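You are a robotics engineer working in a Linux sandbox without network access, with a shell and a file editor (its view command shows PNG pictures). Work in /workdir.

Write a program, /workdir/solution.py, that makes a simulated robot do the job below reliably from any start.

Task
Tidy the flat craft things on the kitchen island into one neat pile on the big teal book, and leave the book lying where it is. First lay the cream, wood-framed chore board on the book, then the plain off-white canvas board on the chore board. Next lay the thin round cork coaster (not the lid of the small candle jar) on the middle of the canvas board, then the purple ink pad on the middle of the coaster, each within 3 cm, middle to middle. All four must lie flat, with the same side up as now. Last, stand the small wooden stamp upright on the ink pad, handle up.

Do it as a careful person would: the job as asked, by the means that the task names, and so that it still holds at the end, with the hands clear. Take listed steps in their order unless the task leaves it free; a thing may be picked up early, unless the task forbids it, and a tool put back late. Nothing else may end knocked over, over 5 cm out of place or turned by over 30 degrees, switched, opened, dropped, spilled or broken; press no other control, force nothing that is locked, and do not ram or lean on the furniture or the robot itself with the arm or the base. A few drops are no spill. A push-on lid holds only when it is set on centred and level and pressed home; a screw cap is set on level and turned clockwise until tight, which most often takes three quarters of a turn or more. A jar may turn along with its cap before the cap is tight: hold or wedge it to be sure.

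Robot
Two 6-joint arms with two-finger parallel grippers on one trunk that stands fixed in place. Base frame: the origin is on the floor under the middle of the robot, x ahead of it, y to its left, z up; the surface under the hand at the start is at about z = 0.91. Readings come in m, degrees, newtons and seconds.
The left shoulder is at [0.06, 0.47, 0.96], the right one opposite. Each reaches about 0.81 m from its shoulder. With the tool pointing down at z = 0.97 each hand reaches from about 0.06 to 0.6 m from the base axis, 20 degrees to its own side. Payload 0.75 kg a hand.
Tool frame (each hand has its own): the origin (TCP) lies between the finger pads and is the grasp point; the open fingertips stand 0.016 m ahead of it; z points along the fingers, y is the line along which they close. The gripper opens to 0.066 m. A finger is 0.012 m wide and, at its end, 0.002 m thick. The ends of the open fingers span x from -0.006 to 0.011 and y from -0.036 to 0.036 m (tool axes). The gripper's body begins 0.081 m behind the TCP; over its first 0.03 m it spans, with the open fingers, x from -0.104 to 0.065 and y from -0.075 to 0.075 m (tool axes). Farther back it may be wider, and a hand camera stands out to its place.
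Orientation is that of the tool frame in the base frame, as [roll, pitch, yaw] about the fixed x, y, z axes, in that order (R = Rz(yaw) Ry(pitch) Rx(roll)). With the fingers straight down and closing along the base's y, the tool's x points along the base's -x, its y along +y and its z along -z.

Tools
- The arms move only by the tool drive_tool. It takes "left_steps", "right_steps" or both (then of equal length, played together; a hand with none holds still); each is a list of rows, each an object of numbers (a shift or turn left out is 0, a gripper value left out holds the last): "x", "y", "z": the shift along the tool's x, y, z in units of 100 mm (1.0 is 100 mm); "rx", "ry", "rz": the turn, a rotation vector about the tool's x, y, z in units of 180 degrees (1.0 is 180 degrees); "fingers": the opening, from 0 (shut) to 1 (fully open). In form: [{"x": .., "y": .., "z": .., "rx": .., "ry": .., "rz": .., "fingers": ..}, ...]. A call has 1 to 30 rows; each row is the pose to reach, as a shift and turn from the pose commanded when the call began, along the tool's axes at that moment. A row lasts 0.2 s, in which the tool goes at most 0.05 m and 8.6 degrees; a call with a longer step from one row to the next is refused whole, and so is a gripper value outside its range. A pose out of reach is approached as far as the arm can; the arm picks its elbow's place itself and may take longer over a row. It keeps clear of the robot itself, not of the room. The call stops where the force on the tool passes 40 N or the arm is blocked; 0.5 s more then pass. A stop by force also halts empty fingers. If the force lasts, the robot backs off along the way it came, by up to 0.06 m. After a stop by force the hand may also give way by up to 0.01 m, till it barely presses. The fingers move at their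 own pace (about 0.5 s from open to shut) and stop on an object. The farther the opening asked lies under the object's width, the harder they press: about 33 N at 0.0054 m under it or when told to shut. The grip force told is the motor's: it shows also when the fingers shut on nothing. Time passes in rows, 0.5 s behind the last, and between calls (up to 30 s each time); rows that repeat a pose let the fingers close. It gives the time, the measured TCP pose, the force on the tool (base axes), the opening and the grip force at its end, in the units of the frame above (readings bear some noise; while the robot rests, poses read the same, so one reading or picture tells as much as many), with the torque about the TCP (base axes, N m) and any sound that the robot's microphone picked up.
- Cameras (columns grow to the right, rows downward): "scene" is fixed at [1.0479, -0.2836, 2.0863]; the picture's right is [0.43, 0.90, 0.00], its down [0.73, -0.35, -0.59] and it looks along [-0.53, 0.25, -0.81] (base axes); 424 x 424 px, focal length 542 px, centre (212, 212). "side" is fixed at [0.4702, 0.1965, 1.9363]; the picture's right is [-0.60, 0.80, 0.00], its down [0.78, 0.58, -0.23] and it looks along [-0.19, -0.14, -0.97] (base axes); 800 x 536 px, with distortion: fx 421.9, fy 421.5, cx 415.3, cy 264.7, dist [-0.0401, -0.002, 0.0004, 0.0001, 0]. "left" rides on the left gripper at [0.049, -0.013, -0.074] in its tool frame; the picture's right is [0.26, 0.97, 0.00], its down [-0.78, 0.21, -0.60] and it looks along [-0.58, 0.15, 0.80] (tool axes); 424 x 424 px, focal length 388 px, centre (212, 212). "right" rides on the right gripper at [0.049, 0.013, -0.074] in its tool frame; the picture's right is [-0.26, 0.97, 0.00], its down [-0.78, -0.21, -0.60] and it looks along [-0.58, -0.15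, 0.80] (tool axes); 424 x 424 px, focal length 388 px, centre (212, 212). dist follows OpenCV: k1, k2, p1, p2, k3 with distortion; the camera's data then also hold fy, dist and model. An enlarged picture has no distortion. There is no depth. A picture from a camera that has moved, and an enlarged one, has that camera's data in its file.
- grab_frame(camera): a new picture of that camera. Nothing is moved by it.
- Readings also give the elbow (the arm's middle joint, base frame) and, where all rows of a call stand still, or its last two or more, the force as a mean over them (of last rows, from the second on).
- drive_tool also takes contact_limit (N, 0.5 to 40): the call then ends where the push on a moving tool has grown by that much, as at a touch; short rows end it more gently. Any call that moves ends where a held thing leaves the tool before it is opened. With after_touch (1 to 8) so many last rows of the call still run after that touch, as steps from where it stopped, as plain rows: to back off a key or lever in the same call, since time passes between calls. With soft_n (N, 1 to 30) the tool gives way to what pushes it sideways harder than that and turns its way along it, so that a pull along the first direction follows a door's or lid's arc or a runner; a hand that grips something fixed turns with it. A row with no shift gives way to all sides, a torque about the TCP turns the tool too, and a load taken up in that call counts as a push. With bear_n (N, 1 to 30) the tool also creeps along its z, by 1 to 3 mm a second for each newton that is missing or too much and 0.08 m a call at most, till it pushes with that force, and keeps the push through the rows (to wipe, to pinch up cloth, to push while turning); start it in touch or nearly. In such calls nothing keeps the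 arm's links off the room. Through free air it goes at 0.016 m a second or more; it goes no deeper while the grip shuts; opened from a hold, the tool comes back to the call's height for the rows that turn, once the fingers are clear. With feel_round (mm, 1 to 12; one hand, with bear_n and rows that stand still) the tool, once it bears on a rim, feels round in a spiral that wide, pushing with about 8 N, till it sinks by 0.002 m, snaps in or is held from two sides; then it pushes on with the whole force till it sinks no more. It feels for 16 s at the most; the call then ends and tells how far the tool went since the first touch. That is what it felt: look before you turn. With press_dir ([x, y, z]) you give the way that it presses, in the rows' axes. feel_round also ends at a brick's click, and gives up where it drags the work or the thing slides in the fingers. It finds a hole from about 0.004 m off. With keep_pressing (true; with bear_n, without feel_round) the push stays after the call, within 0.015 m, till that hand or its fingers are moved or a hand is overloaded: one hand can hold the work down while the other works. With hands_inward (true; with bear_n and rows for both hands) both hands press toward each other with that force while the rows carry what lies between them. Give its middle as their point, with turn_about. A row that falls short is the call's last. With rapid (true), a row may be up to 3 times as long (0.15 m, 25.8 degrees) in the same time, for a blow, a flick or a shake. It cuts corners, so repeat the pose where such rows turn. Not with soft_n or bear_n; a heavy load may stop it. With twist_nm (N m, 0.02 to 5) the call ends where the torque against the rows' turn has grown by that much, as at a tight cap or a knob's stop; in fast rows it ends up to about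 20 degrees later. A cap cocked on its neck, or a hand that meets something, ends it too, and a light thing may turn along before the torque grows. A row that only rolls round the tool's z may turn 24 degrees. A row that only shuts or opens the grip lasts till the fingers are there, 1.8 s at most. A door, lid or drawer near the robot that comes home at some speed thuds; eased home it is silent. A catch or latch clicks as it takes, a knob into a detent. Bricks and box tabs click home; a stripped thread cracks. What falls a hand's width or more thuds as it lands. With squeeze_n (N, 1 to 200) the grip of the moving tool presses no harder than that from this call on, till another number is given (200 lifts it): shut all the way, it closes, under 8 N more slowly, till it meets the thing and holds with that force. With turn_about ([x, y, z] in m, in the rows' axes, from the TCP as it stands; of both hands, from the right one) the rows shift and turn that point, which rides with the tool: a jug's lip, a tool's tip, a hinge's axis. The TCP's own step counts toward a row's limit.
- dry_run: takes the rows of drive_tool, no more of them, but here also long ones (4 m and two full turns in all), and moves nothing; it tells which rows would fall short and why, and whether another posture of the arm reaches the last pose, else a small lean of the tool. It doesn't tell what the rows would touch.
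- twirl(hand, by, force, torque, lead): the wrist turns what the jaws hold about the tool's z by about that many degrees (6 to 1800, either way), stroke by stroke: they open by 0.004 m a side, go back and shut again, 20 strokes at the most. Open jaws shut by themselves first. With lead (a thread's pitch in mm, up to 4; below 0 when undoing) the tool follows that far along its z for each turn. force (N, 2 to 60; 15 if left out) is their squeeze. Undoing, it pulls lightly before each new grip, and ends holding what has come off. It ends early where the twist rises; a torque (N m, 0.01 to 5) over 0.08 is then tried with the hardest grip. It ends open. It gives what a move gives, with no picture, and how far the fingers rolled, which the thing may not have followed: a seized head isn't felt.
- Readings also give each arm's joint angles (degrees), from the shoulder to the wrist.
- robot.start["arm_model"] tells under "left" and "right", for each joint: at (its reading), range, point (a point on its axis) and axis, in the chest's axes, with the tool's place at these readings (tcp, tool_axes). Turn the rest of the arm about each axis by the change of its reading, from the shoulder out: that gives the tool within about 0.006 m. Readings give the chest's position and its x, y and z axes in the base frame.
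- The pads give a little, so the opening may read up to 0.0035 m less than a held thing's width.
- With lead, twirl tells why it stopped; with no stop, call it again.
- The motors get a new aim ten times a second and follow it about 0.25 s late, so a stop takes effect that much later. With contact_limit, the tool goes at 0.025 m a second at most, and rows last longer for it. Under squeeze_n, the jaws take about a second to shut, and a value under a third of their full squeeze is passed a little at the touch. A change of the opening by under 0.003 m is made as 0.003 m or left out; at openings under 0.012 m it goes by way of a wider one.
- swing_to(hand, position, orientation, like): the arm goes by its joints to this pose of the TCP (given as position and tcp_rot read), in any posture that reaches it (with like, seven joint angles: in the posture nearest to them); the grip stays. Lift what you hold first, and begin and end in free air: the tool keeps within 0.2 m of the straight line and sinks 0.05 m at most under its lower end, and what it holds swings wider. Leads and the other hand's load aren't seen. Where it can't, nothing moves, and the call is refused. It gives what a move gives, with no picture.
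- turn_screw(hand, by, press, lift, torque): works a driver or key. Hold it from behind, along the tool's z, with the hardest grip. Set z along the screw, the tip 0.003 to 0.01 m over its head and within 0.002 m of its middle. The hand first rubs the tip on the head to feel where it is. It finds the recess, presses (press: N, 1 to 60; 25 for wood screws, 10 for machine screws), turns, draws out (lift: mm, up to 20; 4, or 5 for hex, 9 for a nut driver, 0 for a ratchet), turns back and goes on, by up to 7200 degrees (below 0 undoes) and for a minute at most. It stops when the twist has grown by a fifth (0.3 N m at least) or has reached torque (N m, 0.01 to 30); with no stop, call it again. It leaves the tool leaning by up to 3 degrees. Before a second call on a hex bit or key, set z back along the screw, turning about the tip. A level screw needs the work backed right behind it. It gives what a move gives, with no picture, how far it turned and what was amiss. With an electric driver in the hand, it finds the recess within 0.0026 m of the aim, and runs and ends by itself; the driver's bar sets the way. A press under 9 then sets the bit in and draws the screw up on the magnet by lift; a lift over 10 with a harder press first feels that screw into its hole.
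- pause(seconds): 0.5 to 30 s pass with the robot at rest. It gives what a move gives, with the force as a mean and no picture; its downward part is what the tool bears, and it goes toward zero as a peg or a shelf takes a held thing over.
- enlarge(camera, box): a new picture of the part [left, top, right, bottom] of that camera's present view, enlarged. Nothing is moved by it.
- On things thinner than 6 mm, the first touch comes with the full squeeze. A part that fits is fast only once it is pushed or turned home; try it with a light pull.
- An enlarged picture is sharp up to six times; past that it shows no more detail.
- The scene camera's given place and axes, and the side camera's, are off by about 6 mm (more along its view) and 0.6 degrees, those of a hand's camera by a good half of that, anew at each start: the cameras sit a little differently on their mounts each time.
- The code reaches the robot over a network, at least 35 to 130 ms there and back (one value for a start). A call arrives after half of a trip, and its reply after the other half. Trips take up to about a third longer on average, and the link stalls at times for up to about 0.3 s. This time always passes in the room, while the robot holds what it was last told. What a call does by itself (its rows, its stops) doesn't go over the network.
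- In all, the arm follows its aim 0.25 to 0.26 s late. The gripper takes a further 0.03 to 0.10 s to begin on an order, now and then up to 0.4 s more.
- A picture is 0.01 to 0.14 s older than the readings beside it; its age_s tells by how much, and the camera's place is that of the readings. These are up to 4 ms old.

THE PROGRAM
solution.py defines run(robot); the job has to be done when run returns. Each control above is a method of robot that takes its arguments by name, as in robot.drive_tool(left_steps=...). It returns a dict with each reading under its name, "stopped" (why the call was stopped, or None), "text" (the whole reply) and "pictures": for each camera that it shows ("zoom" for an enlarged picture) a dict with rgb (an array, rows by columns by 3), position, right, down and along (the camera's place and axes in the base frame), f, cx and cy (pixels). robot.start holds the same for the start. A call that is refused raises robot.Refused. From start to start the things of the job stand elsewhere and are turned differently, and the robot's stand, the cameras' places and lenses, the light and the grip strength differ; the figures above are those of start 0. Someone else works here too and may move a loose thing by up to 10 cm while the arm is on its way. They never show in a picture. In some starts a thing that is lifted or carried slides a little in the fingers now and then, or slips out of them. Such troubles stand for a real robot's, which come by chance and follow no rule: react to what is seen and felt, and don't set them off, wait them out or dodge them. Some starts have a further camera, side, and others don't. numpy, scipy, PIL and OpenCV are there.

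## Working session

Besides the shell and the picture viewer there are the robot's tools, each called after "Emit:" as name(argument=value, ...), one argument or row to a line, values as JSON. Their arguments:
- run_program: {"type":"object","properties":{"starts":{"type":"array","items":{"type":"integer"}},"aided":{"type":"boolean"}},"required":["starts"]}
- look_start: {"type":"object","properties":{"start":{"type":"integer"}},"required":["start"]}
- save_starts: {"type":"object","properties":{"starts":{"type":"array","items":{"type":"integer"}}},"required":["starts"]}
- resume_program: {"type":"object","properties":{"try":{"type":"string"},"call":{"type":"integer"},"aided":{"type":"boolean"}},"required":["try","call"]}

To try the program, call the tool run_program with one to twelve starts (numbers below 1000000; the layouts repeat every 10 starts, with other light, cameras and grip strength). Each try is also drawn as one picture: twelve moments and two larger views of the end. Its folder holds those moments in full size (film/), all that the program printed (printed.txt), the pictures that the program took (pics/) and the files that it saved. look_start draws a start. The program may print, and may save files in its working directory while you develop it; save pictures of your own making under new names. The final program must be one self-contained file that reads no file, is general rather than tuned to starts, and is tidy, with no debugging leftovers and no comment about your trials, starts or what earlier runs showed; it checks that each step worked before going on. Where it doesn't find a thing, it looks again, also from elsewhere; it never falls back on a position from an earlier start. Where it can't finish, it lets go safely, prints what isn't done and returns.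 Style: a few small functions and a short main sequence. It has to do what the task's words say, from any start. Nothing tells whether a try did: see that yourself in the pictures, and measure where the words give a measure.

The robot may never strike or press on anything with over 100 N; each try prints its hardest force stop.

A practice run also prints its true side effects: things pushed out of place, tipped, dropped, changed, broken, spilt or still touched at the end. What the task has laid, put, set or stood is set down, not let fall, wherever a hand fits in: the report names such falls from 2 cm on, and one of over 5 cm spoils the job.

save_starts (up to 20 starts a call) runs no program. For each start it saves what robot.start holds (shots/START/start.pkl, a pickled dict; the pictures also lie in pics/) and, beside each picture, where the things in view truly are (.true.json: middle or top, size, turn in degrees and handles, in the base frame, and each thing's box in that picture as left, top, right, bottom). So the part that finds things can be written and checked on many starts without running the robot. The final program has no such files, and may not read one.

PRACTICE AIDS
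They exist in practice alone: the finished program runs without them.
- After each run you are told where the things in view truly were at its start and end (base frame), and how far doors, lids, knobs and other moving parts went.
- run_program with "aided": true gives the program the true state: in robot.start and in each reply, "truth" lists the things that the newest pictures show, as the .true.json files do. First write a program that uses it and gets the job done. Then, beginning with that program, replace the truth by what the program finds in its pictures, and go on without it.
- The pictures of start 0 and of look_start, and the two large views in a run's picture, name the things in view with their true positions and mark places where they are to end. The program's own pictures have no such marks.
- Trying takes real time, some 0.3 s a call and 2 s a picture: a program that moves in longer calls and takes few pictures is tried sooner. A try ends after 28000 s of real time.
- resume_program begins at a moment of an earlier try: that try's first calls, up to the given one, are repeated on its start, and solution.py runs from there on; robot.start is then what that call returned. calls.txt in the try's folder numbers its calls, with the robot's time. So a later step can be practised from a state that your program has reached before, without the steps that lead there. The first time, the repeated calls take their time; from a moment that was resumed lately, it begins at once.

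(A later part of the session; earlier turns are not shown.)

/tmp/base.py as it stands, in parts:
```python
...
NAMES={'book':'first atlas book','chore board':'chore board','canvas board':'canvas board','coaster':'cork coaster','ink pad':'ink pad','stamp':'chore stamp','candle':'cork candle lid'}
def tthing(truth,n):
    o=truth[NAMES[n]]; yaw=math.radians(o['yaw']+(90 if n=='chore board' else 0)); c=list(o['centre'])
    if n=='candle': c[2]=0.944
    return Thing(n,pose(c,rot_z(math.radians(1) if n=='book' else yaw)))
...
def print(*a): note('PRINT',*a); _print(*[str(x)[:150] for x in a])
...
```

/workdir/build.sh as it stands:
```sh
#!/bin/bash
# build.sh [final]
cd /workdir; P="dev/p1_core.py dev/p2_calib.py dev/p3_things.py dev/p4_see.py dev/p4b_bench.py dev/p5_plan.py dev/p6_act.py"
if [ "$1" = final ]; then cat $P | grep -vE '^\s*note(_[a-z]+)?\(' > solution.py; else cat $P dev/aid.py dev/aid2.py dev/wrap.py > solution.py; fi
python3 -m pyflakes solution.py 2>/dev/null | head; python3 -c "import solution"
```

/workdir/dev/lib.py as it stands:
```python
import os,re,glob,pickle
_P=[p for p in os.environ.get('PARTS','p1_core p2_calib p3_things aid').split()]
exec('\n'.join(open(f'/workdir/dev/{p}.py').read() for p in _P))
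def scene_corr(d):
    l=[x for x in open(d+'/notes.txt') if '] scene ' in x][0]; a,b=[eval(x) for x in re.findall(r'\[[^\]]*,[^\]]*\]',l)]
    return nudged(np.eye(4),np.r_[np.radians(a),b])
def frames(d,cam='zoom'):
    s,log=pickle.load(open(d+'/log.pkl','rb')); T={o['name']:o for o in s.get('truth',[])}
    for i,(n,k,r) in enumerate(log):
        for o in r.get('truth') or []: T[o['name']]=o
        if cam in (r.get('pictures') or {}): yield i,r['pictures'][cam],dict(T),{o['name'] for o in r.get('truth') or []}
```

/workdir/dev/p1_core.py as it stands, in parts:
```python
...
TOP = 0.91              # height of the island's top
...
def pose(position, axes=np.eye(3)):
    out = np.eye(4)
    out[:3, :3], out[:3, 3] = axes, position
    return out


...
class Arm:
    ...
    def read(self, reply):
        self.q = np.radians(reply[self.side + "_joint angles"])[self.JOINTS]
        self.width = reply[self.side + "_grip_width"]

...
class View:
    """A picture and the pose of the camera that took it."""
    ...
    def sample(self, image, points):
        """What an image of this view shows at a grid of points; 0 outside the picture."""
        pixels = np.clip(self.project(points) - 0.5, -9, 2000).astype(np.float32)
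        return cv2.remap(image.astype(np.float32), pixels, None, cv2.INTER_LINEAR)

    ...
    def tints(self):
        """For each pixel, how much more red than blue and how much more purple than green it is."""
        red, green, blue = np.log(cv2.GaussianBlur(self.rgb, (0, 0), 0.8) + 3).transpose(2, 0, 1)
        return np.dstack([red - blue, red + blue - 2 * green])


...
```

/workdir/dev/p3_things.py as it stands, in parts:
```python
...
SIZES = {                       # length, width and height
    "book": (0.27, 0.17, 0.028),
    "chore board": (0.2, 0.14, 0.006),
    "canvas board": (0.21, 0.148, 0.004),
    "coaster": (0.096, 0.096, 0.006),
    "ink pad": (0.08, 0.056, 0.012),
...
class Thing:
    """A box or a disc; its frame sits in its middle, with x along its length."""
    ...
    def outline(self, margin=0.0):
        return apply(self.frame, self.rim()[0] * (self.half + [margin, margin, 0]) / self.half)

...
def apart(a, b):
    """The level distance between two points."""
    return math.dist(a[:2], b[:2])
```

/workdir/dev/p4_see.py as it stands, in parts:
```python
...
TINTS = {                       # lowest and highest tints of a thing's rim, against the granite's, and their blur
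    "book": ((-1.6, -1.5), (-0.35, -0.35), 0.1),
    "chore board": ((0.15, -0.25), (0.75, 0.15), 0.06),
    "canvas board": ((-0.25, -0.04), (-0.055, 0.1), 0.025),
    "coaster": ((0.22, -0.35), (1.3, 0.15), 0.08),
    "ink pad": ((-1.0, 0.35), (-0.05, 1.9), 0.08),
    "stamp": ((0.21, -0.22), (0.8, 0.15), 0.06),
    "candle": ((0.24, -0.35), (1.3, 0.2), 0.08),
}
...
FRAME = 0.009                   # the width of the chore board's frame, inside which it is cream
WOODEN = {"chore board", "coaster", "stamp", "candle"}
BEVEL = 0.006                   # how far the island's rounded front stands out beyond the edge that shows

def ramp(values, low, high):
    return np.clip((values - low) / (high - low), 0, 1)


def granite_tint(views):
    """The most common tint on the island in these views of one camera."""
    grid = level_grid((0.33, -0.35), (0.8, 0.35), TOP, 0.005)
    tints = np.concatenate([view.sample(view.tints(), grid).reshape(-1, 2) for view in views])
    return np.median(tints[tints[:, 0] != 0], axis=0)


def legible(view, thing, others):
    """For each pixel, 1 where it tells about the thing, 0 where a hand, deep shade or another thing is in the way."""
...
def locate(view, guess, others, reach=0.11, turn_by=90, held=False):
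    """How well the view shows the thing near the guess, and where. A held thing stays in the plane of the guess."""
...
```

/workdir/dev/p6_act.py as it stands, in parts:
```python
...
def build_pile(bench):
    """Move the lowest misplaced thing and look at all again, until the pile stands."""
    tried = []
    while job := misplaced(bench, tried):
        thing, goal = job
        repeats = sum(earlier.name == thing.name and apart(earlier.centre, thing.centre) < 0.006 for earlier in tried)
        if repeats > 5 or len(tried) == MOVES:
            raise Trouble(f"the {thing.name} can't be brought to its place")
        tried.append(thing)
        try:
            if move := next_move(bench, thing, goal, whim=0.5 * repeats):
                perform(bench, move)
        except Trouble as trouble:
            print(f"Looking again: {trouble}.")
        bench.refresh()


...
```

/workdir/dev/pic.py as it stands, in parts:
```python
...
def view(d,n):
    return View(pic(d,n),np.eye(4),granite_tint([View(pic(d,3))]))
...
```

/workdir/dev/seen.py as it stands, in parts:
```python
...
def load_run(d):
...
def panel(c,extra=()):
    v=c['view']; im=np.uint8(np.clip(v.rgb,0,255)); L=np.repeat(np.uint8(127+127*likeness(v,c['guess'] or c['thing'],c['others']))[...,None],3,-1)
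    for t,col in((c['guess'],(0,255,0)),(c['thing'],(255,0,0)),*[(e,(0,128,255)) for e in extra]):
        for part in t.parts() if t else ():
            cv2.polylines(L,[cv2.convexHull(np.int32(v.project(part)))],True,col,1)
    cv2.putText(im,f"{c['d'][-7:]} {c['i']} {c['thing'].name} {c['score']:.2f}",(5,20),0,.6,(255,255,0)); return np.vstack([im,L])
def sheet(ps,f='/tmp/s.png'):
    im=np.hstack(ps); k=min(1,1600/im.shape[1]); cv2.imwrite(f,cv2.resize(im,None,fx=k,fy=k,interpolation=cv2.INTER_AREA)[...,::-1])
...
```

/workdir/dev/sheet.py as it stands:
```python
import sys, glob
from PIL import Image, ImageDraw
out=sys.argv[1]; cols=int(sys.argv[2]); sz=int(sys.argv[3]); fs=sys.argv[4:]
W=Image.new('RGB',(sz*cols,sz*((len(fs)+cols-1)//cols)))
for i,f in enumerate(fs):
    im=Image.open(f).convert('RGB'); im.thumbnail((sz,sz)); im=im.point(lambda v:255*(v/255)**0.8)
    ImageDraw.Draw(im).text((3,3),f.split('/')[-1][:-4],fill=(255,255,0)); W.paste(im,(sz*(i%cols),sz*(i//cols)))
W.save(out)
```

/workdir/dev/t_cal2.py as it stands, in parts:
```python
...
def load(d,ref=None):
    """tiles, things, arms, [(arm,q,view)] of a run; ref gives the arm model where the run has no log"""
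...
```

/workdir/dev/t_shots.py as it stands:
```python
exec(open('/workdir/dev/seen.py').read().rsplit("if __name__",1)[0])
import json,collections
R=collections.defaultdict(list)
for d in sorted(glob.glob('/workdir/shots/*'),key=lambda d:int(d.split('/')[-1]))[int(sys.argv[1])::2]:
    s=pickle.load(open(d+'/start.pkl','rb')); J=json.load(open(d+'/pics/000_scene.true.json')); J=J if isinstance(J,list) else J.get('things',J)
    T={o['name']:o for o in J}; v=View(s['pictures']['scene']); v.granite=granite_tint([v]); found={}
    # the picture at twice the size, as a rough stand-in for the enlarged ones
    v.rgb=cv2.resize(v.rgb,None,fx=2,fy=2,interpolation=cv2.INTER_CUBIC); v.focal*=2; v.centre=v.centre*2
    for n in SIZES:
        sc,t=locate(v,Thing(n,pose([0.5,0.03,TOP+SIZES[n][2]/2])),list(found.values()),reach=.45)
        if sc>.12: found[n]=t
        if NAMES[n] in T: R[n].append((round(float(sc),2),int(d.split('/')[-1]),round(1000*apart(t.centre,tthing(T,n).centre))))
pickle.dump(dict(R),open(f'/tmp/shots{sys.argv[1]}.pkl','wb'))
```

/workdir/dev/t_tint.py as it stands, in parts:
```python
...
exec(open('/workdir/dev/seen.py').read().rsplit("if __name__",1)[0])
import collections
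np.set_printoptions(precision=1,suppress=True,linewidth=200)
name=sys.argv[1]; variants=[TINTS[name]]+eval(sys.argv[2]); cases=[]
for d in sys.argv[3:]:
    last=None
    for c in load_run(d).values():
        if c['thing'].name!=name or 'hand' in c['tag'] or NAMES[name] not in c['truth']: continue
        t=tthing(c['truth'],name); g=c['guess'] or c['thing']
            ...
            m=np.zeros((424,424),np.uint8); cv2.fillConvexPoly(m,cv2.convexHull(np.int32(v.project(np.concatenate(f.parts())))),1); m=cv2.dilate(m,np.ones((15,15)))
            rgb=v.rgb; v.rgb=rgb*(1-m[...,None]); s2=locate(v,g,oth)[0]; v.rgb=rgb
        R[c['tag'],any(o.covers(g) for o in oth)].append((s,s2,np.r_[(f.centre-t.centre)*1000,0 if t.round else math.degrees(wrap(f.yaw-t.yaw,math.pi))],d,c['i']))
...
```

View /tmp/s.png

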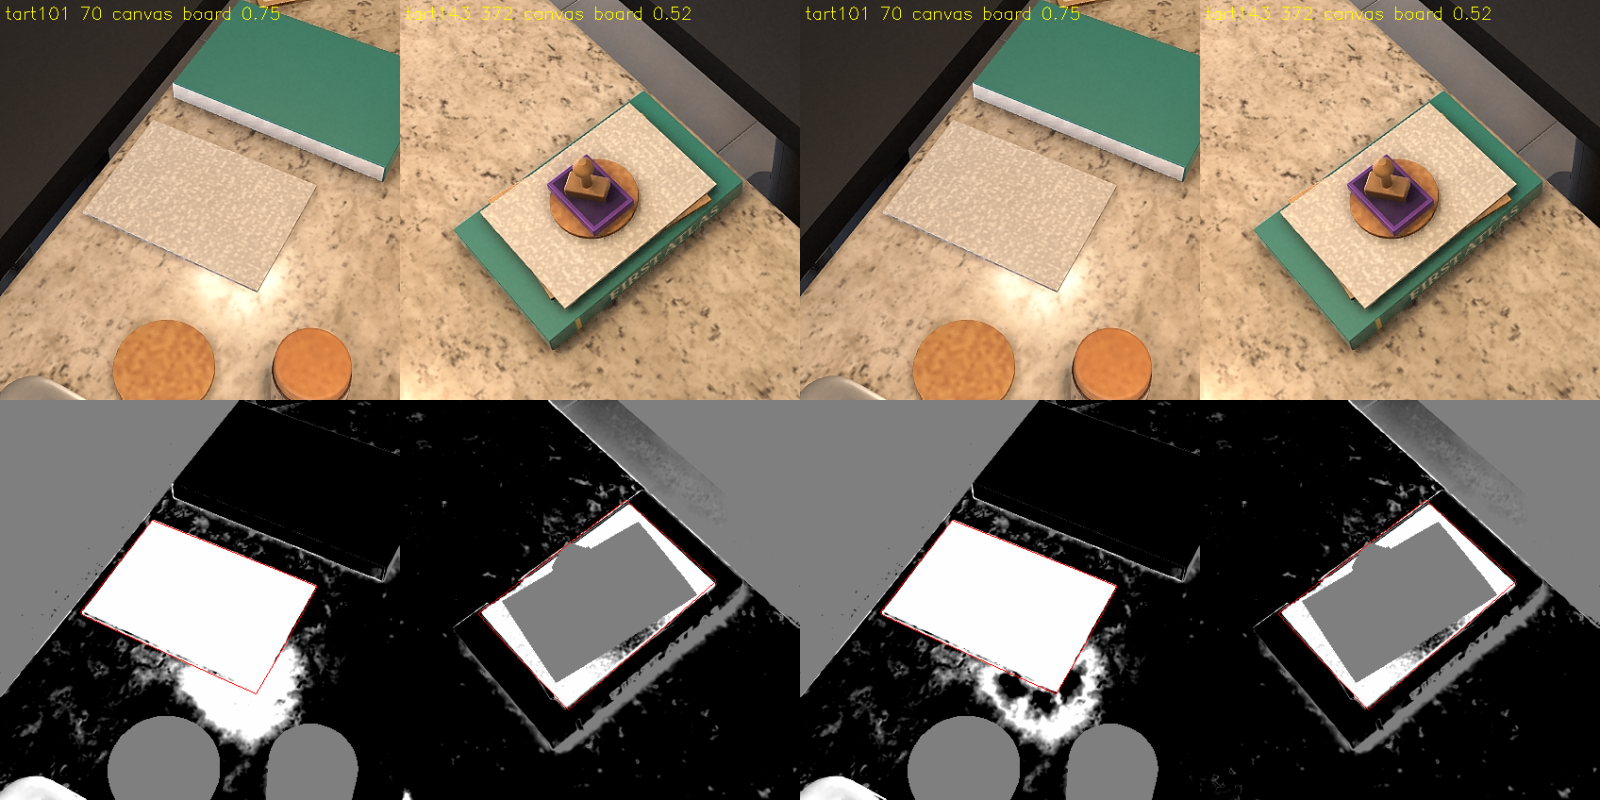

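```bash
cd /workdir && grep -h "coaster" runs/028_start191/notes.txt | head -30; cat > /tmp/t.py <<'EOF'
exec(open('/workdir/dev/seen.py').read().rsplit("if __name__",1)[0])
R=load_run('/workdir/runs/028_start191'); cs=[c for c in R.values() if c['thing'].name=='coaster' and c['tag']=='check']
cs=[cs[0],cs[len(cs)//2],cs[-4],cs[-1]]
for c in cs:
    v=c['view']; t=c['thing']; print(c['i'],locate(v,t,c['others'])[0],np.median(v.sample(v.rgb,t.outline(-.005)[None])[0],0),v.granite,np.percentile(v.sample(v.tints(),t.outline(-.005)[None])[0]-v.granite,[10,50,90],axis=0).round(2).tolist())
sheet([panel(c) for c in cs])
EOF
python3 /tmp/t.py
```

```text
[10]       check coaster 0.21 [0.442, -0.352, 0.913] 0  vs truth [-8, 4, 0] 0 tilt 0
[45]       check coaster 0.21 [0.446, -0.363, 0.913] 0  vs truth [-4, -7, 0] 0 tilt 0
[69]       check coaster 0.24 [0.446, -0.36, 0.913] 0  vs truth [-4, -4, 0] 0 tilt 0
[103]       check coaster 0.22 [0.446, -0.363, 0.913] 0  vs truth [-4, -7, 0] 0 tilt 0
[128]       check coaster 0.24 [0.446, -0.36, 0.913] 0  vs truth [-4, -4, 0] 0 tilt 0
[148]       check coaster 0.23 [0.446, -0.36, 0.913] 0  vs truth [-4, -4, 0] 0 tilt 0
[180]       check coaster 0.23 [0.446, -0.36, 0.913] 0  vs truth [-4, -4, 0] 0 tilt 0
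[201]       check coaster 0.22 [0.446, -0.363, 0.913] 0  vs truth [-4, -7, 0] 0 tilt 0
[204] STATE coaster [0.039, -0.393, -0.038] -5
[204] Push coaster right [0.276, -0.1253] 0.04 [0.0, -0.0, -1.0] cpu 40
[207]       glance scene coaster 0.2 [0.445, -0.362, 0.913] 0  vs guess [-1, 1, 0] 0 vs truth [-5, -6, 0] 0 tilt 0
[209]       glance scene coaster 0.24 [0.446, -0.36, 0.913] 0  vs guess [1, 2, 0] 0 vs truth [-4, -4, 0] 0 tilt 0
[212]       glance scene coaster 0.43 [0.272, -0.122, 0.913] 0  vs guess [-4, 3, 0] 0 vs truth [-5, 0, 0] 0 tilt 0
[220]       check coaster 0.51 [0.271, -0.124, 0.913] 0  vs truth [-6, -2, 0] 0 tilt 0
[223] STATE coaster [-0.136, -0.1543, -0.038] -5
[223] CARRY coaster right [0.0, 15.0, 26.0] 0.016 cpu 43
[227]       glance scene coaster 0.53 [0.271, -0.124, 0.913] 0  vs guess [0, 0, 0] 0 vs truth [-6, -2, 0] 0 tilt 0
[229]       glance scene coaster 0.52 [0.271, -0.124, 0.913] 0  vs guess [0, 0, 0] 0 vs truth [-6, -2, 0] 0 tilt 0
[242]       glance scene held coaster 0.71 [0.414, 0.036, 0.984] 15 tilt 26 vs guess [5, 5, -3] 0 vs truth [-4, -1, 1] 0 tilt 26
[260]       check coaster 0.7 [0.406, 0.028, 0.951] 15  vs truth [-5, -2, 0] 0 tilt 0
[281]       check coaster 0.72 [0.406, 0.028, 0.951] 15  vs truth [-5, -2, 0] 0 tilt 0
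[300]       glance scene coaster 0.47 [0.406, 0.026, 0.951] 15  vs guess [0, -2, 0] 0 vs truth [-5, -4, 0] 0 tilt 0
[316]       check coaster 0.21 [0.406, 0.026, 0.951] 15  vs truth [-5, -4, 0] 0 tilt 0
[347]       check coaster 0.27 [0.406, 0.026, 0.951] 15  vs truth [-5, -4, 0] 0 tilt 0
69 0.23770942 [208.24805 140.80664 100.63135] [ 0.4369005  -0.03080866] [[0.13, 0.0], [0.29, 0.07], [0.45, 0.13]]
201 0.22348393 [205.17139 140.7168   99.19092] [ 0.4369005  -0.03080866] [[0.1, -0.01], [0.27, 0.07], [0.43, 0.11]]
260 0.7123058 [195.80469  126.203125  72.12695 ] [ 0.4369005  -0.03080866] [[0.39, -0.1], [0.53, -0.05], [0.61, 0.02]]
347 0.2744916 [112.54785   66.697266  72.63574 ] [ 0.4369005  -0.03080866] [[-0.44, -0.07], [0.09, 0.47], [0.68, 1.14]]
```

View /tmp/s.png

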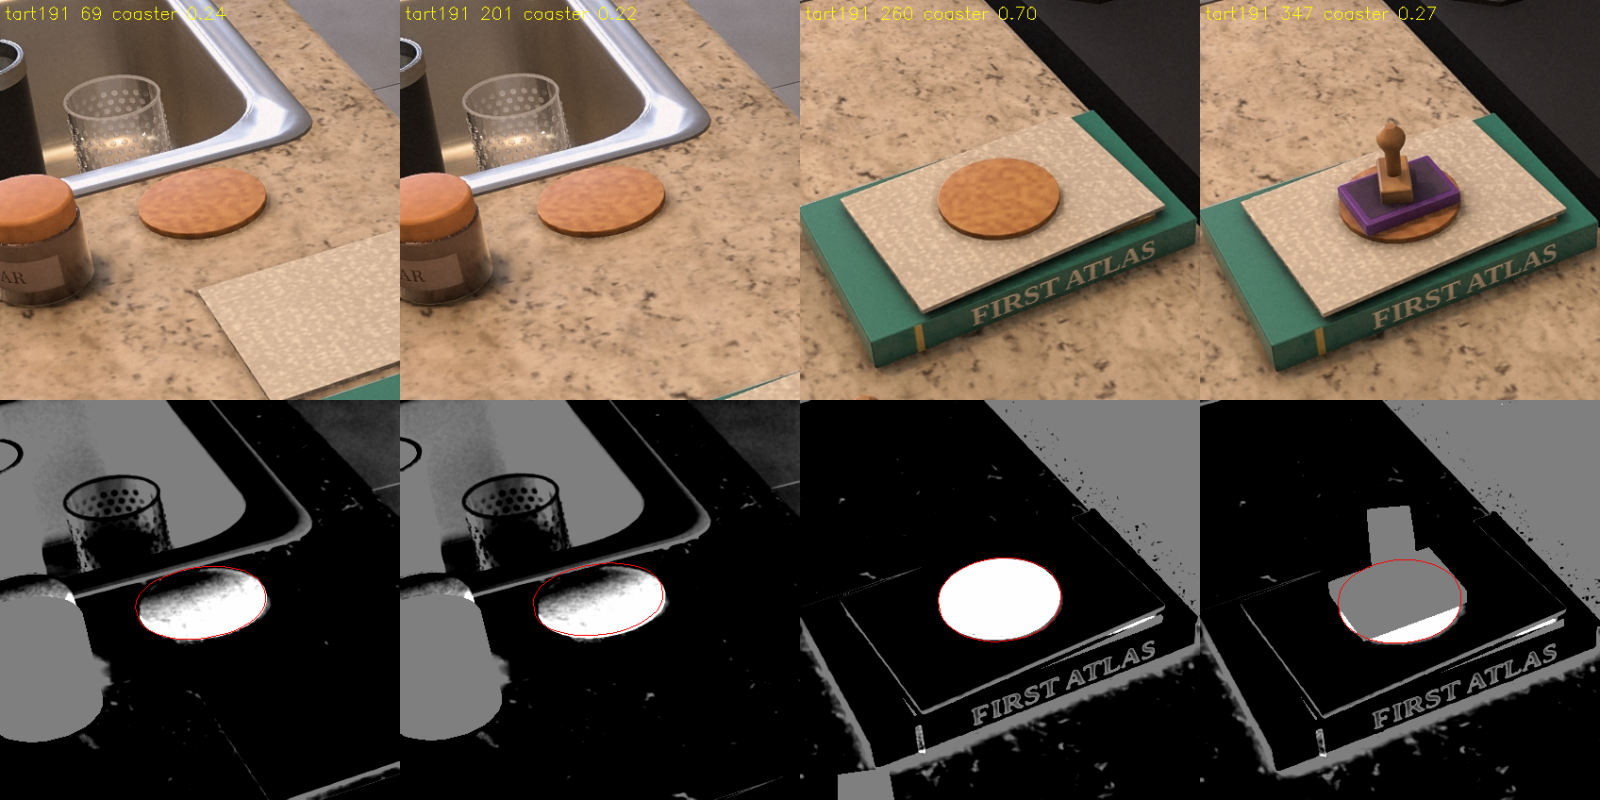

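```bash
cd /workdir && cat > dev/t_tint2.py <<'EOF'
# t_tint2.py name "variants (low, high, soft, mix)" runs...
src=open('/workdir/dev/t_tint.py').read()
src=src.replace("import collections","""import collections
def likeness(view, thing, others):
    tints, (low, high, soft, *mix) = view.tints() - view.granite, TINTS[thing.name]
    tints[...,0]+=sum(mix)*tints[...,1]
    like = ramp(np.minimum(tints - low, high - tints).min(-1), -soft, soft)
    return legible(view, thing, others) * (2 * like - 1)
""")
exec(src)
EOF
(python3 dev/t_tint2.py coaster "[((.17,-.35),(1.2,.25),.07,1),((.2,-.35),(1.2,.25),.07,1),((.2,-.35),(1.2,.22),.07,.6)]" runs/028_* > /tmp/r1.txt & python3 dev/t_tint2.py coaster "[((.17,-.35),(1.2,.25),.07,1),((.2,-.35),(1.2,.25),.07,1),((.2,-.35),(1.2,.22),.07,.6)]" runs/029_* runs/030_start1[3-9]* > /tmp/r2.txt; wait); cat /tmp/r1.txt /tmp/r2.txt
```

```text
((0.22, -0.35), (1.3, 0.15), 0.08)
   ('check', False)               37 score [24. 65. 75.] false 0 sd [3.3 2.4 0.5 0. ] []
   ('check', True)                1 score [45. 45. 45.] false 0 sd [0. 0. 0. 0.] []
   ('glance scene', False)        63 score [ 2. 10. 45.] false 0 sd [5.2 6.1 0.4 0. ] [('18', 238, 0.16, [6.0, 10.0, 0.0, 0.0]), ('96', 222, 0.15, [3.0, 11.0, -2.0, 0.0]), ('96', 228, 0.14, [-46.0, -21.0, 0.0, 0.0])]
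   ('glance scene', True)         12 score [18. 23. 45.] false 0 sd [3.  2.3 0.  0. ] []
   ('glance scene held', False)   12 score [59. 60. 67.] false 0 sd [2.7 2.8 0.9 0. ] []
((0.17, -0.35), (1.2, 0.25), 0.07, 1)
   ('check', False)               37 score [56. 73. 77.] false 0 sd [3.3 2.1 0.5 0. ] []
   ('check', True)                1 score [47. 47. 47.] false 0 sd [0. 0. 0. 0.] []
   ('glance scene', False)        63 score [ 4. 12. 56.] false 0 sd [5.3 5.7 0.5 0. ] [('96', 228, 0.15, [-46.0, -18.0, 0.0, 0.0])]
   ('glance scene', True)         12 score [21. 24. 46.] false 0 sd [3.  2.2 0.  0. ] []
   ('glance scene held', False)   12 score [70. 70. 73.] false 0 sd [2.4 2.5 1.  0. ] []
((0.2, -0.35), (1.2, 0.25), 0.07, 1)
   ('check', False)               37 score [54. 71. 75.] false 0 sd [3.3 2.1 0.5 0. ] []
   ('check', True)                1 score [46. 46. 46.] false 0 sd [0. 0. 0. 0.] []
   ('glance scene', False)        63 score [ 4. 12. 53.] false 0 sd [5.2 5.8 0.5 0. ] [('96', 228, 0.15, [-46.0, -18.0, 0.0, 0.0])]
   ('glance scene', True)         12 score [21. 23. 46.] false 0 sd [3.  2.1 0.  0. ] []
   ('glance scene held', False)   12 score [67. 67. 71.] false 0 sd [2.4 2.8 1.  0. ] []
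((0.2, -0.35), (1.2, 0.22), 0.07, 0.6)
   ('check', False)               37 score [53. 69. 76.] false 0 sd [3.3 2.1 0.5 0. ] []
   ('check', True)                1 score [46. 46. 46.] false 0 sd [0. 0. 0. 0.] []
   ('glance scene', False)        63 score [ 3. 12. 52.] false 0 sd [5.3 5.8 0.5 0. ] [('96', 228, 0.14, [-47.0, -17.0, 0.0, 0.0])]
   ('glance scene', True)         12 score [21. 23. 46.] false 0 sd [3.  2.2 0.  0. ] []
   ('glance scene held', False)   12 score [66. 66. 71.] false 0 sd [2.4 2.8 1.  0. ] []
((0.22, -0.35), (1.3, 0.15), 0.08)
   ('check', False)               51 score [60. 67. 75.] false 0 sd [4.1 1.8 0.4 0. ] []
   ('check', True)                2 score [26. 27. 29.] false 0 sd [1.6 2.4 0.  0. ] []
   ('glance scene', False)        17 score [ 3. 11. 60.] false 0 sd [17.5  6.9  0.   0. ] [('18', 229, 0.15, [5.0, 10.0, 0.0, 0.0]), ('38', 217, 0.16, [-14.0, -34.0, 0.0, 0.0]), ('96', 224, 0.14, [-47.0, -22.0, 0.0, 0.0])]
   ('glance scene held', False)   17 score [64. 65. 70.] false 0 sd [2.9 2.6 1.4 0. ] []
   ('glance still', False)        68 score [ 3. 16. 73.] false 0 sd [4.2 5.7 0.5 0. ] []
   ('glance still', True)         17 score [ 9. 41. 49.] false 0 sd [3.7 2.4 0.  0. ] []
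((0.17, -0.35), (1.2, 0.25), 0.07, 1)
   ('check', False)               51 score [65. 72. 78.] false 0 sd [4.1 1.8 0.4 0. ] []
   ('check', True)                2 score [29. 29. 32.] false 0 sd [1.6 2.4 0.  0. ] []
   ('glance scene', False)        17 score [ 4. 12. 62.] false 0 sd [16.9  6.2  0.   0. ] [('96', 224, 0.15, [-49.0, -15.0, 0.0, 0.0])]
   ('glance scene held', False)   17 score [71. 72. 76.] false 0 sd [3.1 2.3 1.4 0. ] []
   ('glance still', False)        68 score [ 4. 17. 75.] false 0 sd [4.4 4.8 0.5 0. ] []
   ('glance still', True)         17 score [11. 41. 51.] false 0 sd [3.7 2.1 0.  0. ] []
((0.2, -0.35), (1.2, 0.25), 0.07, 1)
   ('check', False)               51 score [64. 71. 77.] false 0 sd [4.1 1.8 0.4 0. ] []
   ('check', True)                2 score [28. 28. 31.] false 0 sd [1.6 2.4 0.  0. ] []
   ('glance scene', False)        17 score [ 4. 12. 63.] false 0 sd [16.8  6.2  0.   0. ] [('96', 224, 0.15, [-49.0, -15.0, 0.0, 0.0])]
   ('glance scene held', False)   17 score [68. 69. 75.] false 0 sd [3.1 2.4 1.4 0. ] []
   ('glance still', False)        68 score [ 4. 17. 74.] false 0 sd [4.3 4.9 0.5 0. ] []
   ('glance still', True)         17 score [11. 40. 50.] false 0 sd [3.7 2.2 0.  0. ] []
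((0.2, -0.35), (1.2, 0.22), 0.07, 0.6)
   ('check', False)               51 score [64. 70. 77.] false 0 sd [4.1 1.8 0.4 0. ] []
   ('check', True)                2 score [28. 28. 31.] false 0 sd [1.6 2.4 0.  0. ] []
   ('glance scene', False)        17 score [ 4. 12. 63.] false 0 sd [16.8  6.2  0.   0. ] [('96', 224, 0.15, [-49.0, -15.0, 0.0, 0.0])]
   ('glance scene held', False)   17 score [68. 68. 73.] false 0 sd [2.9 2.6 1.4 0. ] []
   ('glance still', False)        68 score [ 4. 17. 74.] false 0 sd [4.2 5.8 0.5 0. ] []
   ('glance still', True)         17 score [11. 41. 50.] false 0 sd [3.7 2.2 0.  0. ] []
```

```bash
cd /workdir && grep -n "unclipped" dev/p*.py && (timeout 560 python3 dev/t_tint2.py candle "[((.2,-.35),(1.2,.28),.07,1)]" runs/028_* runs/030_start1[3-9]* > /tmp/r1.txt & timeout 560 python3 dev/t_tint2.py stamp "[((.17,-.22),(.8,.18),.06,1),((.19,-.22),(.8,.18),.06,.5)]" runs/028_* runs/029_start1[0-3]* > /tmp/r2.txt; wait); cat /tmp/r1.txt /tmp/r2.txt
```

```text
dev/p1_core.py:288:def unclipped(rgb):
dev/p1_core.py:303:        self.rgb, self.focal, self.granite = unclipped(picture["rgb"]), picture["f"], granite
((0.24, -0.35), (1.3, 0.2), 0.08)
   ('check', False)               17 score [24. 38. 64.] false 1 sd [4.3 3.5 0.  0. ] [('91', 66, 0.26, [3.0, 35.0, 0.0, 0.0]), ('83', 67, 0.49, [2.0, 14.0, 0.0, 0.0])]
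((0.2, -0.35), (1.2, 0.28), 0.07, 1)
   ('check', False)               17 score [32. 61. 77.] false 0 sd [4.2 3.6 0.  0. ] [('43', 67, 0.32, [3.0, 11.0, 0.0, 0.0])]
((0.21, -0.22), (0.8, 0.15), 0.06)
   ('check', False)               39 score [20. 39. 72.] false 14 sd [3.7 2.6 0.  4.9] []
   ('glance scene', False)        26 score [36. 48. 77.] false 0 sd [3.1 3.  0.  3.3] []
   ('glance still', False)        14 score [66. 69. 78.] false 0 sd [4.6 1.7 0.  2.2] []
((0.17, -0.22), (0.8, 0.18), 0.06, 1)
   ('check', False)               39 score [37. 51. 76.] false 14 sd [3.7 2.1 0.  3.7] []
   ('glance scene', False)        26 score [41. 51. 83.] false 0 sd [3.  2.7 0.  3.3] []
   ('glance still', False)        14 score [71. 75. 83.] false 0 sd [4.6 1.7 0.  2.1] []
((0.19, -0.22), (0.8, 0.18), 0.06, 0.5)
   ('check', False)               39 score [28. 48. 74.] false 14 sd [3.7 2.4 0.  3.8] []
   ('glance scene', False)        26 score [39. 50. 80.] false 0 sd [3.1 2.8 0.  2.8] []
   ('glance still', False)        14 score [69. 72. 81.] false 0 sd [4.6 1.8 0.  2.1] []
```

```bash
cd /workdir && V="[((.11,-.25),(.75,.18),.06,1),((.14,-.25),(.75,.18),.06,1),((.14,-.25),(.75,.18),.06,.5)]"; (timeout 570 python3 dev/t_tint2.py "chore board" "$V" runs/028_start1[0-7]* > /tmp/r1.txt & timeout 570 python3 dev/t_tint2.py "chore board" "$V" runs/029_start1[1-4]* runs/028_start19* > /tmp/r2.txt; wait); cat /tmp/r1.txt /tmp/r2.txt
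```

```text
((0.15, -0.25), (0.75, 0.15), 0.06)
   ('check', False)               39 score [43. 50. 70.] false 2 sd [2.9 2.  0.  0.5] []
   ('glance scene', False)        99 score [22. 44. 59.] false 0 sd [2.8 2.  0.  0.5] [('01', 54, 0.74, [-13.0, -0.0, 0.0, 0.0])]
   ('glance scene', True)         9 score [24. 28. 32.] false 0 sd [3.2 1.4 0.  1. ] []
((0.11, -0.25), (0.75, 0.18), 0.06, 1)
   ('check', False)               39 score [43. 49. 62.] false 2 sd [2.9 2.  0.  0.5] []
   ('glance scene', False)        99 score [22. 43. 55.] false 0 sd [2.8 1.9 0.  0.5] [('01', 54, 0.6, [-13.0, -0.0, 0.0, 0.0])]
   ('glance scene', True)         9 score [24. 28. 32.] false 0 sd [3.  1.4 0.  1. ] []
((0.14, -0.25), (0.75, 0.18), 0.06, 1)
   ('check', False)               39 score [29. 39. 58.] false 2 sd [3.  2.1 0.  0.5] []
   ('glance scene', False)        99 score [19. 36. 53.] false 0 sd [2.8 2.1 0.  0.6] [('01', 54, 0.75, [-13.0, -1.0, 0.0, 0.0])]
   ('glance scene', True)         9 score [16. 23. 27.] false 0 sd [2.9 1.2 0.  1.1] []
((0.14, -0.25), (0.75, 0.18), 0.06, 0.5)
   ('check', False)               39 score [40. 47. 66.] false 2 sd [2.9 2.1 0.  0.5] []
   ('glance scene', False)        99 score [21. 41. 57.] false 0 sd [2.8 2.  0.  0.5] [('01', 54, 0.73, [-13.0, -0.0, 0.0, 0.0])]
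   ('glance scene', True)         9 score [22. 27. 30.] false 0 sd [2.9 1.4 0.  1. ] []
((0.15, -0.25), (0.75, 0.15), 0.06)
   ('check', False)               42 score [27. 57. 68.] false 2 sd [4.2 1.7 0.  0.4] []
   ('glance scene', False)        54 score [21. 43. 52.] false 0 sd [3.6 1.5 0.  0.6] []
   ('glance scene', True)         2 score [ 7. 10. 21.] false 0 sd [0.9 3.8 0.  0.5] []
   ('glance still', False)        50 score [45. 49. 60.] false 0 sd [4.3 1.5 0.  0.5] [('18', 54, 0.6, [26.0, 5.0, 0.0, -0.0])]
   ('glance still', True)         8 score [28. 29. 34.] false 0 sd [3.9 2.1 0.  0.9] []
((0.11, -0.25), (0.75, 0.18), 0.06, 1)
   ('check', False)               42 score [26. 50. 63.] false 2 sd [4.3 1.7 0.  0.4] []
   ('glance scene', False)        54 score [23. 41. 48.] false 0 sd [3.6 1.5 0.  0.5] []
   ('glance scene', True)         2 score [ 7. 10. 22.] false 0 sd [0.9 3.8 0.  0.5] []
   ('glance still', False)        50 score [47. 49. 55.] false 0 sd [4.3 1.5 0.  0.5] [('18', 54, 0.62, [25.0, 5.0, 0.0, -0.0])]
   ('glance still', True)         8 score [25. 27. 32.] false 0 sd [4.  2.1 0.  1. ] []
((0.14, -0.25), (0.75, 0.18), 0.06, 1)
   ('check', False)               42 score [17. 43. 60.] false 2 sd [4.3 1.7 0.  0.4] []
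   ('glance scene', False)        54 score [16. 34. 43.] false 0 sd [3.7 1.3 0.  0.5] []
   ('glance scene', True)         2 score [ 3.  6. 17.] false 0 sd [0.4 3.8 0.  0.5] []
   ('glance still', False)        50 score [42. 47. 58.] false 0 sd [4.4 1.5 0.  0.5] [('18', 54, 0.58, [26.0, 5.0, 0.0, -0.0])]
   ('glance still', True)         8 score [23. 24. 28.] false 0 sd [3.8 2.4 0.  1.2] []
((0.14, -0.25), (0.75, 0.18), 0.06, 0.5)
   ('check', False)               42 score [24. 51. 65.] false 2 sd [4.2 1.7 0.  0.4] []
   ('glance scene', False)        54 score [20. 41. 48.] false 0 sd [3.6 1.4 0.  0.5] []
   ('glance scene', True)         2 score [ 6.  9. 20.] false 0 sd [0.9 3.8 0.  0.5] []
   ('glance still', False)        50 score [46. 49. 59.] false 0 sd [4.3 1.6 0.  0.5] [('18', 54, 0.61, [26.0, 5.0, 0.0, -0.0])]
   ('glance still', True)         8 score [26. 28. 32.] false 0 sd [3.9 2.2 0.  1. ] []
```

```bash
cd /workdir && python3 - <<'EOF'
p='dev/p4_see.py'; s=open(p).read()
s=s.replace('''    "coaster": ((0.22, -0.35), (1.3, 0.15), 0.08),''','''    "coaster": ((0.18, -0.35), (1.2, 0.25), 0.07),''')
s=s.replace('''    "stamp": ((0.21, -0.22), (0.8, 0.15), 0.06),''','''    "stamp": ((0.17, -0.22), (0.8, 0.18), 0.06),''')
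s=s.replace('''    "candle": ((0.24, -0.35), (1.3, 0.2), 0.08),''','''    "candle": ((0.2, -0.35), (1.2, 0.28), 0.07),''')
s=s.replace('''WOODEN = {"chore board", "coaster", "stamp", "candle"}
''','''BROWN = {"coaster", "stamp", "candle"}          # their first tint is the sum of both, which a bluish sheen spares
WOODEN = BROWN | {"chore board"}
''')
s=s.replace('''TINTS[thing.name]
    like =''','''TINTS[thing.name]
    if thing.name in BROWN:
        tints[..., 0] += tints[..., 1]
    like =''')
open(p,'w').write(s)
p='dev/p6_act.py'; s=open(p).read()
s=s.replace('''    except Trouble as trouble:
        print(f"Not finished''','''    except (Trouble, robot.Refused) as trouble:
        print(f"Not finished''')
open(p,'w').write(s)
EOF
diff -r dev/old/v4 dev --exclude=old 2>/dev/null | grep -v "^Only"; cp /tmp/shots0.pkl /tmp/shots0_old.pkl 2>/dev/null; cp /tmp/shots1.pkl /tmp/shots1_old.pkl 2>/dev/null
sed -i 's/rgb=v.rgb; v.rgb=rgb\*(1-m\[...,None\])/rgb=v.rgb; v.rgb=np.float32(rgb*(1-m[...,None]))/' dev/t_tint.py
(timeout 570 python3 dev/t_shots.py 0 & timeout 570 python3 dev/t_shots.py 1; wait); python3 - <<'EOF'
import pickle,numpy as np
for tag in ('_old',''):
    try: R=[pickle.load(open(f'/tmp/shots{k}{tag}.pkl','rb')) for k in (0,1)]
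    except Exception as e: print(e); continue
    for n in R[0]:
        L=sorted(R[0][n]+R[1].get(n,[])); print(tag,n,len(L),L[:4],[x for x in L if x[2]>30][:5])
EOF
./build.sh
```

```text
diff -r '--exclude=old' dev/old/v4/p1_core.py dev/p1_core.py
287a288,295
> def unclipped(rgb):
>     """The picture with overexposed green and red raised to what they are likely to be on the warm-coloured island."""
>     red, green, blue = rgb.astype(np.float32).transpose(2, 0, 1)
>     green = np.where(green < 250, green, np.maximum(green, 1.2 * blue))
>     red = np.where(red < 250, red, np.clip(0.93 * green ** 2 / (blue + 1), red, 400))
>     return np.dstack([red, green, blue])
> 
> 
295c303
<         self.rgb, self.focal, self.granite = picture["rgb"], picture["f"], granite
---
>         self.rgb, self.focal, self.granite = unclipped(picture["rgb"]), picture["f"], granite
324c332
<         red, green, blue = np.log(cv2.GaussianBlur(self.rgb.astype(np.float32), (0, 0), 0.8) + 3).transpose(2, 0, 1)
---
>         red, green, blue = np.log(cv2.GaussianBlur(self.rgb, (0, 0), 0.8) + 3).transpose(2, 0, 1)
diff -r '--exclude=old' dev/old/v4/p4_see.py dev/p4_see.py
8c8
<     "coaster": ((0.22, -0.35), (1.3, 0.15), 0.08),
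---
>     "coaster": ((0.18, -0.35), (1.2, 0.25), 0.07),
10,11c10,11
<     "stamp": ((0.21, -0.22), (0.8, 0.15), 0.06),
<     "candle": ((0.24, -0.35), (1.3, 0.2), 0.08),
---
>     "stamp": ((0.17, -0.22), (0.8, 0.18), 0.06),
>     "candle": ((0.2, -0.35), (1.2, 0.28), 0.07),
15c15,16
< WOODEN = {"chore board", "coaster", "stamp", "candle"}
---
> BROWN = {"coaster", "stamp", "candle"}          # their first tint is the sum of both, which a bluish sheen spares
> WOODEN = BROWN | {"chore board"}
32c33
<     tints, light = view.tints() - view.granite, cv2.GaussianBlur(view.rgb.max(-1).astype(np.float32), (0, 0), 0.8)
---
>     tints, light = view.tints() - view.granite, cv2.GaussianBlur(view.rgb.max(-1), (0, 0), 0.8)
47a49,50
>     if thing.name in BROWN:
>         tints[..., 0] += tints[..., 1]
diff -r '--exclude=old' dev/old/v4/p6_act.py dev/p6_act.py
192c192
<     except Trouble as trouble:
---
>     except (Trouble, robot.Refused) as trouble:
_old book 120 [(0.22, 136, 13), (0.27, 138, 24), (0.29, 12, 9), (0.29, 128, 11)] []
_old chore board 120 [(0.11, 128, 17), (0.17, 16, 30), (0.25, 118, 22), (0.27, 150, 7)] [(0.33, 162, 32), (0.7, 138, 40)]
_old canvas board 120 [(0.04, 128, 579), (0.31, 149, 1), (0.35, 167, 13), (0.37, 1, 25)] [(0.04, 128, 579)]
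_old coaster 120 [(0.06, 191, 6), (0.16, 1, 20), (0.3, 167, 19), (0.31, 151, 19)] []
_old ink pad 120 [(0.33, 128, 13), (0.34, 132, 11), (0.35, 162, 14), (0.4, 138, 39)] [(0.4, 138, 39)]
_old stamp 120 [(-0.1, 0, 409), (-0.05, 159, 482), (-0.04, 7, 558), (-0.03, 197, 615)] [(-0.1, 0, 409), (-0.05, 159, 482), (-0.04, 7, 558), (-0.03, 197, 615), (0.05, 115, 488)]
_old candle 114 [(-0.01, 191, 38), (0.02, 167, 79), (0.1, 188, 52), (0.2, 131, 14)] [(-0.01, 191, 38), (0.02, 167, 79), (0.1, 188, 52), (0.21, 164, 59), (0.21, 184, 41)]
 book 120 [(-0.15, 180, 601), (-0.1, 100, 616), (-0.06, 106, 653), (-0.05, 176, 654)] [(-0.15, 180, 601), (-0.1, 100, 616), (-0.06, 106, 653), (-0.05, 176, 654), (-0.05, 190, 616)]
 chore board 120 [(-0.01, 180, 723), (-0.01, 186, 854), (0.0, 4, 789), (0.0, 14, 790)] [(-0.01, 180, 723), (-0.01, 186, 854), (0.0, 4, 789), (0.0, 14, 790), (-0.0, 18, 814)]
 canvas board 120 [(-0.03, 180, 438), (-0.02, 100, 443), (-0.01, 186, 471), (-0.01, 190, 442)] [(-0.03, 180, 438), (-0.02, 100, 443), (-0.01, 186, 471), (-0.01, 190, 442), (-0.0, 4, 428)]
 coaster 120 [(0.0, 3, 343), (0.0, 4, 340), (0.0, 7, 390), (0.0, 13, 339)] [(0.0, 3, 343), (0.0, 4, 340), (0.0, 7, 390), (0.0, 13, 339), (0.0, 14, 339)]
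 ink pad 120 [(0.0, 7, 696), (0.0, 14, 167), (0.0, 102, 267), (0.0, 106, 659)] [(0.0, 7, 696), (0.0, 14, 167), (0.0, 102, 267), (0.0, 106, 659), (0.0, 128, 651)]
 stamp 120 [(-0.08, 147, 576), (-0.05, 117, 609), (-0.01, 186, 814), (0.0, 3, 818)] [(-0.08, 147, 576), (-0.05, 117, 609), (-0.01, 186, 814), (0.0, 3, 818), (0.0, 4, 846)]
 candle 114 [(-0.0, 4, 549), (0.0, 14, 553), (0.0, 18, 550), (-0.0, 102, 551)] [(-0.0, 4, 549), (0.0, 14, 553), (0.0, 18, 550), (-0.0, 102, 551), (-0.0, 106, 571)]<string>:332: RuntimeWarning: invalid value encountered in log
<string>:332: RuntimeWarning: invalid value encountered in log
```

```bash
cd /workdir && sed -i 's/v.rgb=cv2.resize(v.rgb,None,fx=2,fy=2,interpolation=cv2.INTER_CUBIC)/v.rgb=unclipped(cv2.resize(s["pictures"]["scene"]["rgb"],None,fx=2,fy=2,interpolation=cv2.INTER_CUBIC))/' dev/t_shots.py
(timeout 570 python3 dev/t_shots.py 0 & timeout 570 python3 dev/t_shots.py 1; wait); python3 - <<'EOF'
import pickle,numpy as np
for tag in ('_old',''):
    R=[pickle.load(open(f'/tmp/shots{k}{tag}.pkl','rb')) for k in (0,1)]
    for n in R[0]:
        L=sorted(R[0][n]+R[1].get(n,[])); print(tag,n,len(L),L[:4],len([x for x in L if x[2]>45]),[x for x in L if x[2]>45 and x[0]>.12][:6])
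EOF
```

```text
_old book 120 [(0.22, 136, 13), (0.27, 138, 24), (0.29, 12, 9), (0.29, 128, 11)] 0 []
_old chore board 120 [(0.11, 128, 17), (0.17, 16, 30), (0.25, 118, 22), (0.27, 150, 7)] 0 []
_old canvas board 120 [(0.04, 128, 579), (0.31, 149, 1), (0.35, 167, 13), (0.37, 1, 25)] 1 []
_old coaster 120 [(0.06, 191, 6), (0.16, 1, 20), (0.3, 167, 19), (0.31, 151, 19)] 0 []
_old ink pad 120 [(0.33, 128, 13), (0.34, 132, 11), (0.35, 162, 14), (0.4, 138, 39)] 0 []
_old stamp 120 [(-0.1, 0, 409), (-0.05, 159, 482), (-0.04, 7, 558), (-0.03, 197, 615)] 36 [(0.13, 8, 535), (0.14, 13, 453), (0.15, 139, 507), (0.16, 119, 479), (0.17, 113, 464), (0.17, 177, 587)]
_old candle 114 [(-0.01, 191, 38), (0.02, 167, 79), (0.1, 188, 52), (0.2, 131, 14)] 5 [(0.21, 164, 59), (0.25, 137, 52), (0.29, 128, 452)]
 book 120 [(0.22, 136, 13), (0.27, 138, 24), (0.29, 12, 9), (0.31, 101, 3)] 0 []
 chore board 120 [(0.17, 16, 30), (0.25, 118, 22), (0.27, 150, 7), (0.3, 140, 9)] 0 []
 canvas board 120 [(0.3, 126, 7), (0.35, 149, 1), (0.35, 167, 13), (0.37, 1, 25)] 0 []
 coaster 120 [(0.38, 1, 35), (0.38, 128, 4), (0.46, 191, 11), (0.5, 8, 19)] 0 []
 ink pad 120 [(0.34, 132, 11), (0.35, 162, 14), (0.4, 138, 39), (0.43, 128, 15)] 0 []
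 stamp 120 [(-0.08, 147, 576), (-0.05, 117, 609), (0.05, 187, 566), (0.06, 178, 527)] 12 [(0.2, 167, 504), (0.27, 164, 518), (0.27, 197, 525), (0.31, 137, 631)]
 candle 114 [(0.04, 167, 77), (0.23, 164, 11), (0.27, 197, 31), (0.29, 153, 8)] 2 [(0.39, 137, 51)]
```

```bash
cd /workdir && cat > dev/t_first.py <<'EOF'
# the first search on the logged tiles: best true and best false score for each thing
exec(open('/workdir/dev/seen.py').read().rsplit("if __name__",1)[0])
for d in sys.argv[1:]:
    s,log=pickle.load(open(d+'/log.pkl','rb')); T={o['name']:o for o in s.get('truth',[])}
    for n,k,r in log[:8]:
        for o in r.get('truth') or []: T.setdefault(o['name'],o)
    zs=[r['pictures']['zoom'] for n,k,r in log if n=='enlarge'][:4]
    g=granite_tint([View(zs[0])]); vs=[View(z,granite=g) for z in zs[1:]]; found={}; out=[]
    for n in SIZES:
        if NAMES[n] not in T: continue
        t=tthing(T,n)
        if n not in BROWN: found[n]=t; continue
        fits=[locate(v,Thing(n,pose([.5,.03,TOP+SIZES[n][2]/2+l])),list(found.values()),reach=.45) for v in vs for l in (0,.028)]
        tr=max([f[0] for f in fits if apart(f[1].centre,t.centre)<.045],default=-1); fa=max([f[0] for f in fits if apart(f[1].centre,t.centre)>=.045],default=-1)
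        out.append(f'{n} {tr:.2f}/{fa:.2f}'+(' <<<' if fa>tr-.1 else '')); found[n]=t
    print(d[-8:],*out,sep='   ',flush=True)
EOF
(timeout 570 python3 dev/t_first.py runs/028_* runs/030_* > /tmp/r1.txt & timeout 570 python3 dev/t_first.py runs/029_* runs/020_* > /tmp/r2.txt; wait); cat /tmp/r1.txt /tmp/r2.txt
python3 dev/sheet.py /tmp/s.png 4 400 shots/167/pics/000_scene.png shots/164/pics/000_scene.png shots/197/pics/000_scene.png shots/137/pics/000_scene.png
```

```text
start101   coaster 0.75/0.10   stamp 0.81/-0.15   candle 0.46/0.09
start107   coaster 0.95/0.02   stamp 0.87/0.01   candle 0.92/0.02
start118   coaster 0.91/0.15   stamp 0.85/-1.00   candle 0.67/0.07
start126   coaster 0.80/0.15   stamp 0.77/-1.00   candle 0.84/0.00
start132   coaster 0.88/0.12   stamp 0.78/-0.12   candle 0.83/0.02
start143   coaster 0.78/0.21   stamp 0.80/0.22
start155   coaster 0.85/0.09   stamp 0.82/-0.06   candle 0.82/0.09
start162   coaster 0.85/0.27   stamp 0.81/0.05   candle 0.75/0.16
start173   coaster 0.95/0.18   stamp 0.87/-0.05
start191   coaster 0.69/-1.00   stamp 0.84/0.27   candle 0.80/0.14
start196   coaster 0.80/0.18   stamp 0.80/-1.00   candle 0.79/0.01
_start83   coaster 0.75/-1.00   stamp 0.76/0.33
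start128   coaster 0.69/0.21   stamp 0.60/0.36   candle 0.41/0.18
start131   coaster 0.82/0.15   stamp 0.77/0.15   candle 0.73/0.13
start149   coaster 0.75/0.04   stamp 0.79/-0.32   candle 0.30/0.03
start151   coaster 0.56/0.11   stamp 0.68/0.26   candle 0.69/0.30
start164   coaster 0.77/0.03   stamp 0.78/0.17   candle 0.49/0.03
start188   coaster 0.86/0.00   stamp 0.70/0.24   candle 0.84/0.00
start101   coaster 0.75/0.10   stamp 0.81/-0.15   candle 0.46/0.09
start117   coaster 0.93/0.13   stamp 0.70/-0.03   candle 0.41/0.31
start118   coaster 0.91/0.15   stamp 0.85/-1.00   candle 0.67/0.07
start120   coaster 0.82/0.05   stamp 0.86/0.02   candle 0.82/0.09
start127   coaster 0.83/0.03   stamp 0.81/0.17   candle 0.66/0.02
start136   coaster 0.71/0.16   stamp 0.74/-0.03   candle 0.70/0.15
start138   coaster 0.82/0.15   stamp 0.77/-0.01   candle 0.70/0.17
start142   coaster 0.83/0.10   stamp 0.81/0.33   candle 0.84/0.09
start144   coaster 0.76/0.02   stamp 0.83/0.05   candle 0.52/0.02
start150   coaster 0.89/0.01   stamp 0.85/-0.05   candle 0.87/0.01
start167   coaster 0.52/0.16   stamp 0.44/0.24   candle -1.00/0.28 <<<
start196   coaster 0.80/0.18   stamp 0.80/-1.00   candle 0.79/0.01
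_start60   coaster 0.77/0.01   stamp 0.79/0.09   candle 0.76/0.01
_start61   coaster 0.74/0.06   stamp 0.73/0.05   candle 0.64/0.05
_start62   coaster 0.79/0.15   stamp 0.81/0.04   candle 0.78/0.00
_start63   coaster 0.79/0.06   stamp 0.79/0.10
_start64   coaster 0.71/0.00   stamp 0.75/0.02   candle 0.73/0.00
_start65   coaster 0.85/0.02   stamp 0.78/0.04   candle 0.84/0.02
_start66   coaster 0.86/0.02   stamp 0.79/0.04   candle 0.85/0.03
_start67   coaster 0.88/0.12   stamp 0.81/0.04   candle 0.81/0.10
_start68   coaster 0.80/0.22   stamp 0.79/0.02   candle 0.83/0.04
_start69   coaster 0.93/0.07   stamp 0.78/0.05   candle 0.83/0.06
_start72   coaster 0.71/0.00   stamp 0.76/0.06   candle 0.59/0.00
_start75   coaster 0.85/0.13   stamp 0.71/-0.03   candle 0.80/0.11
```

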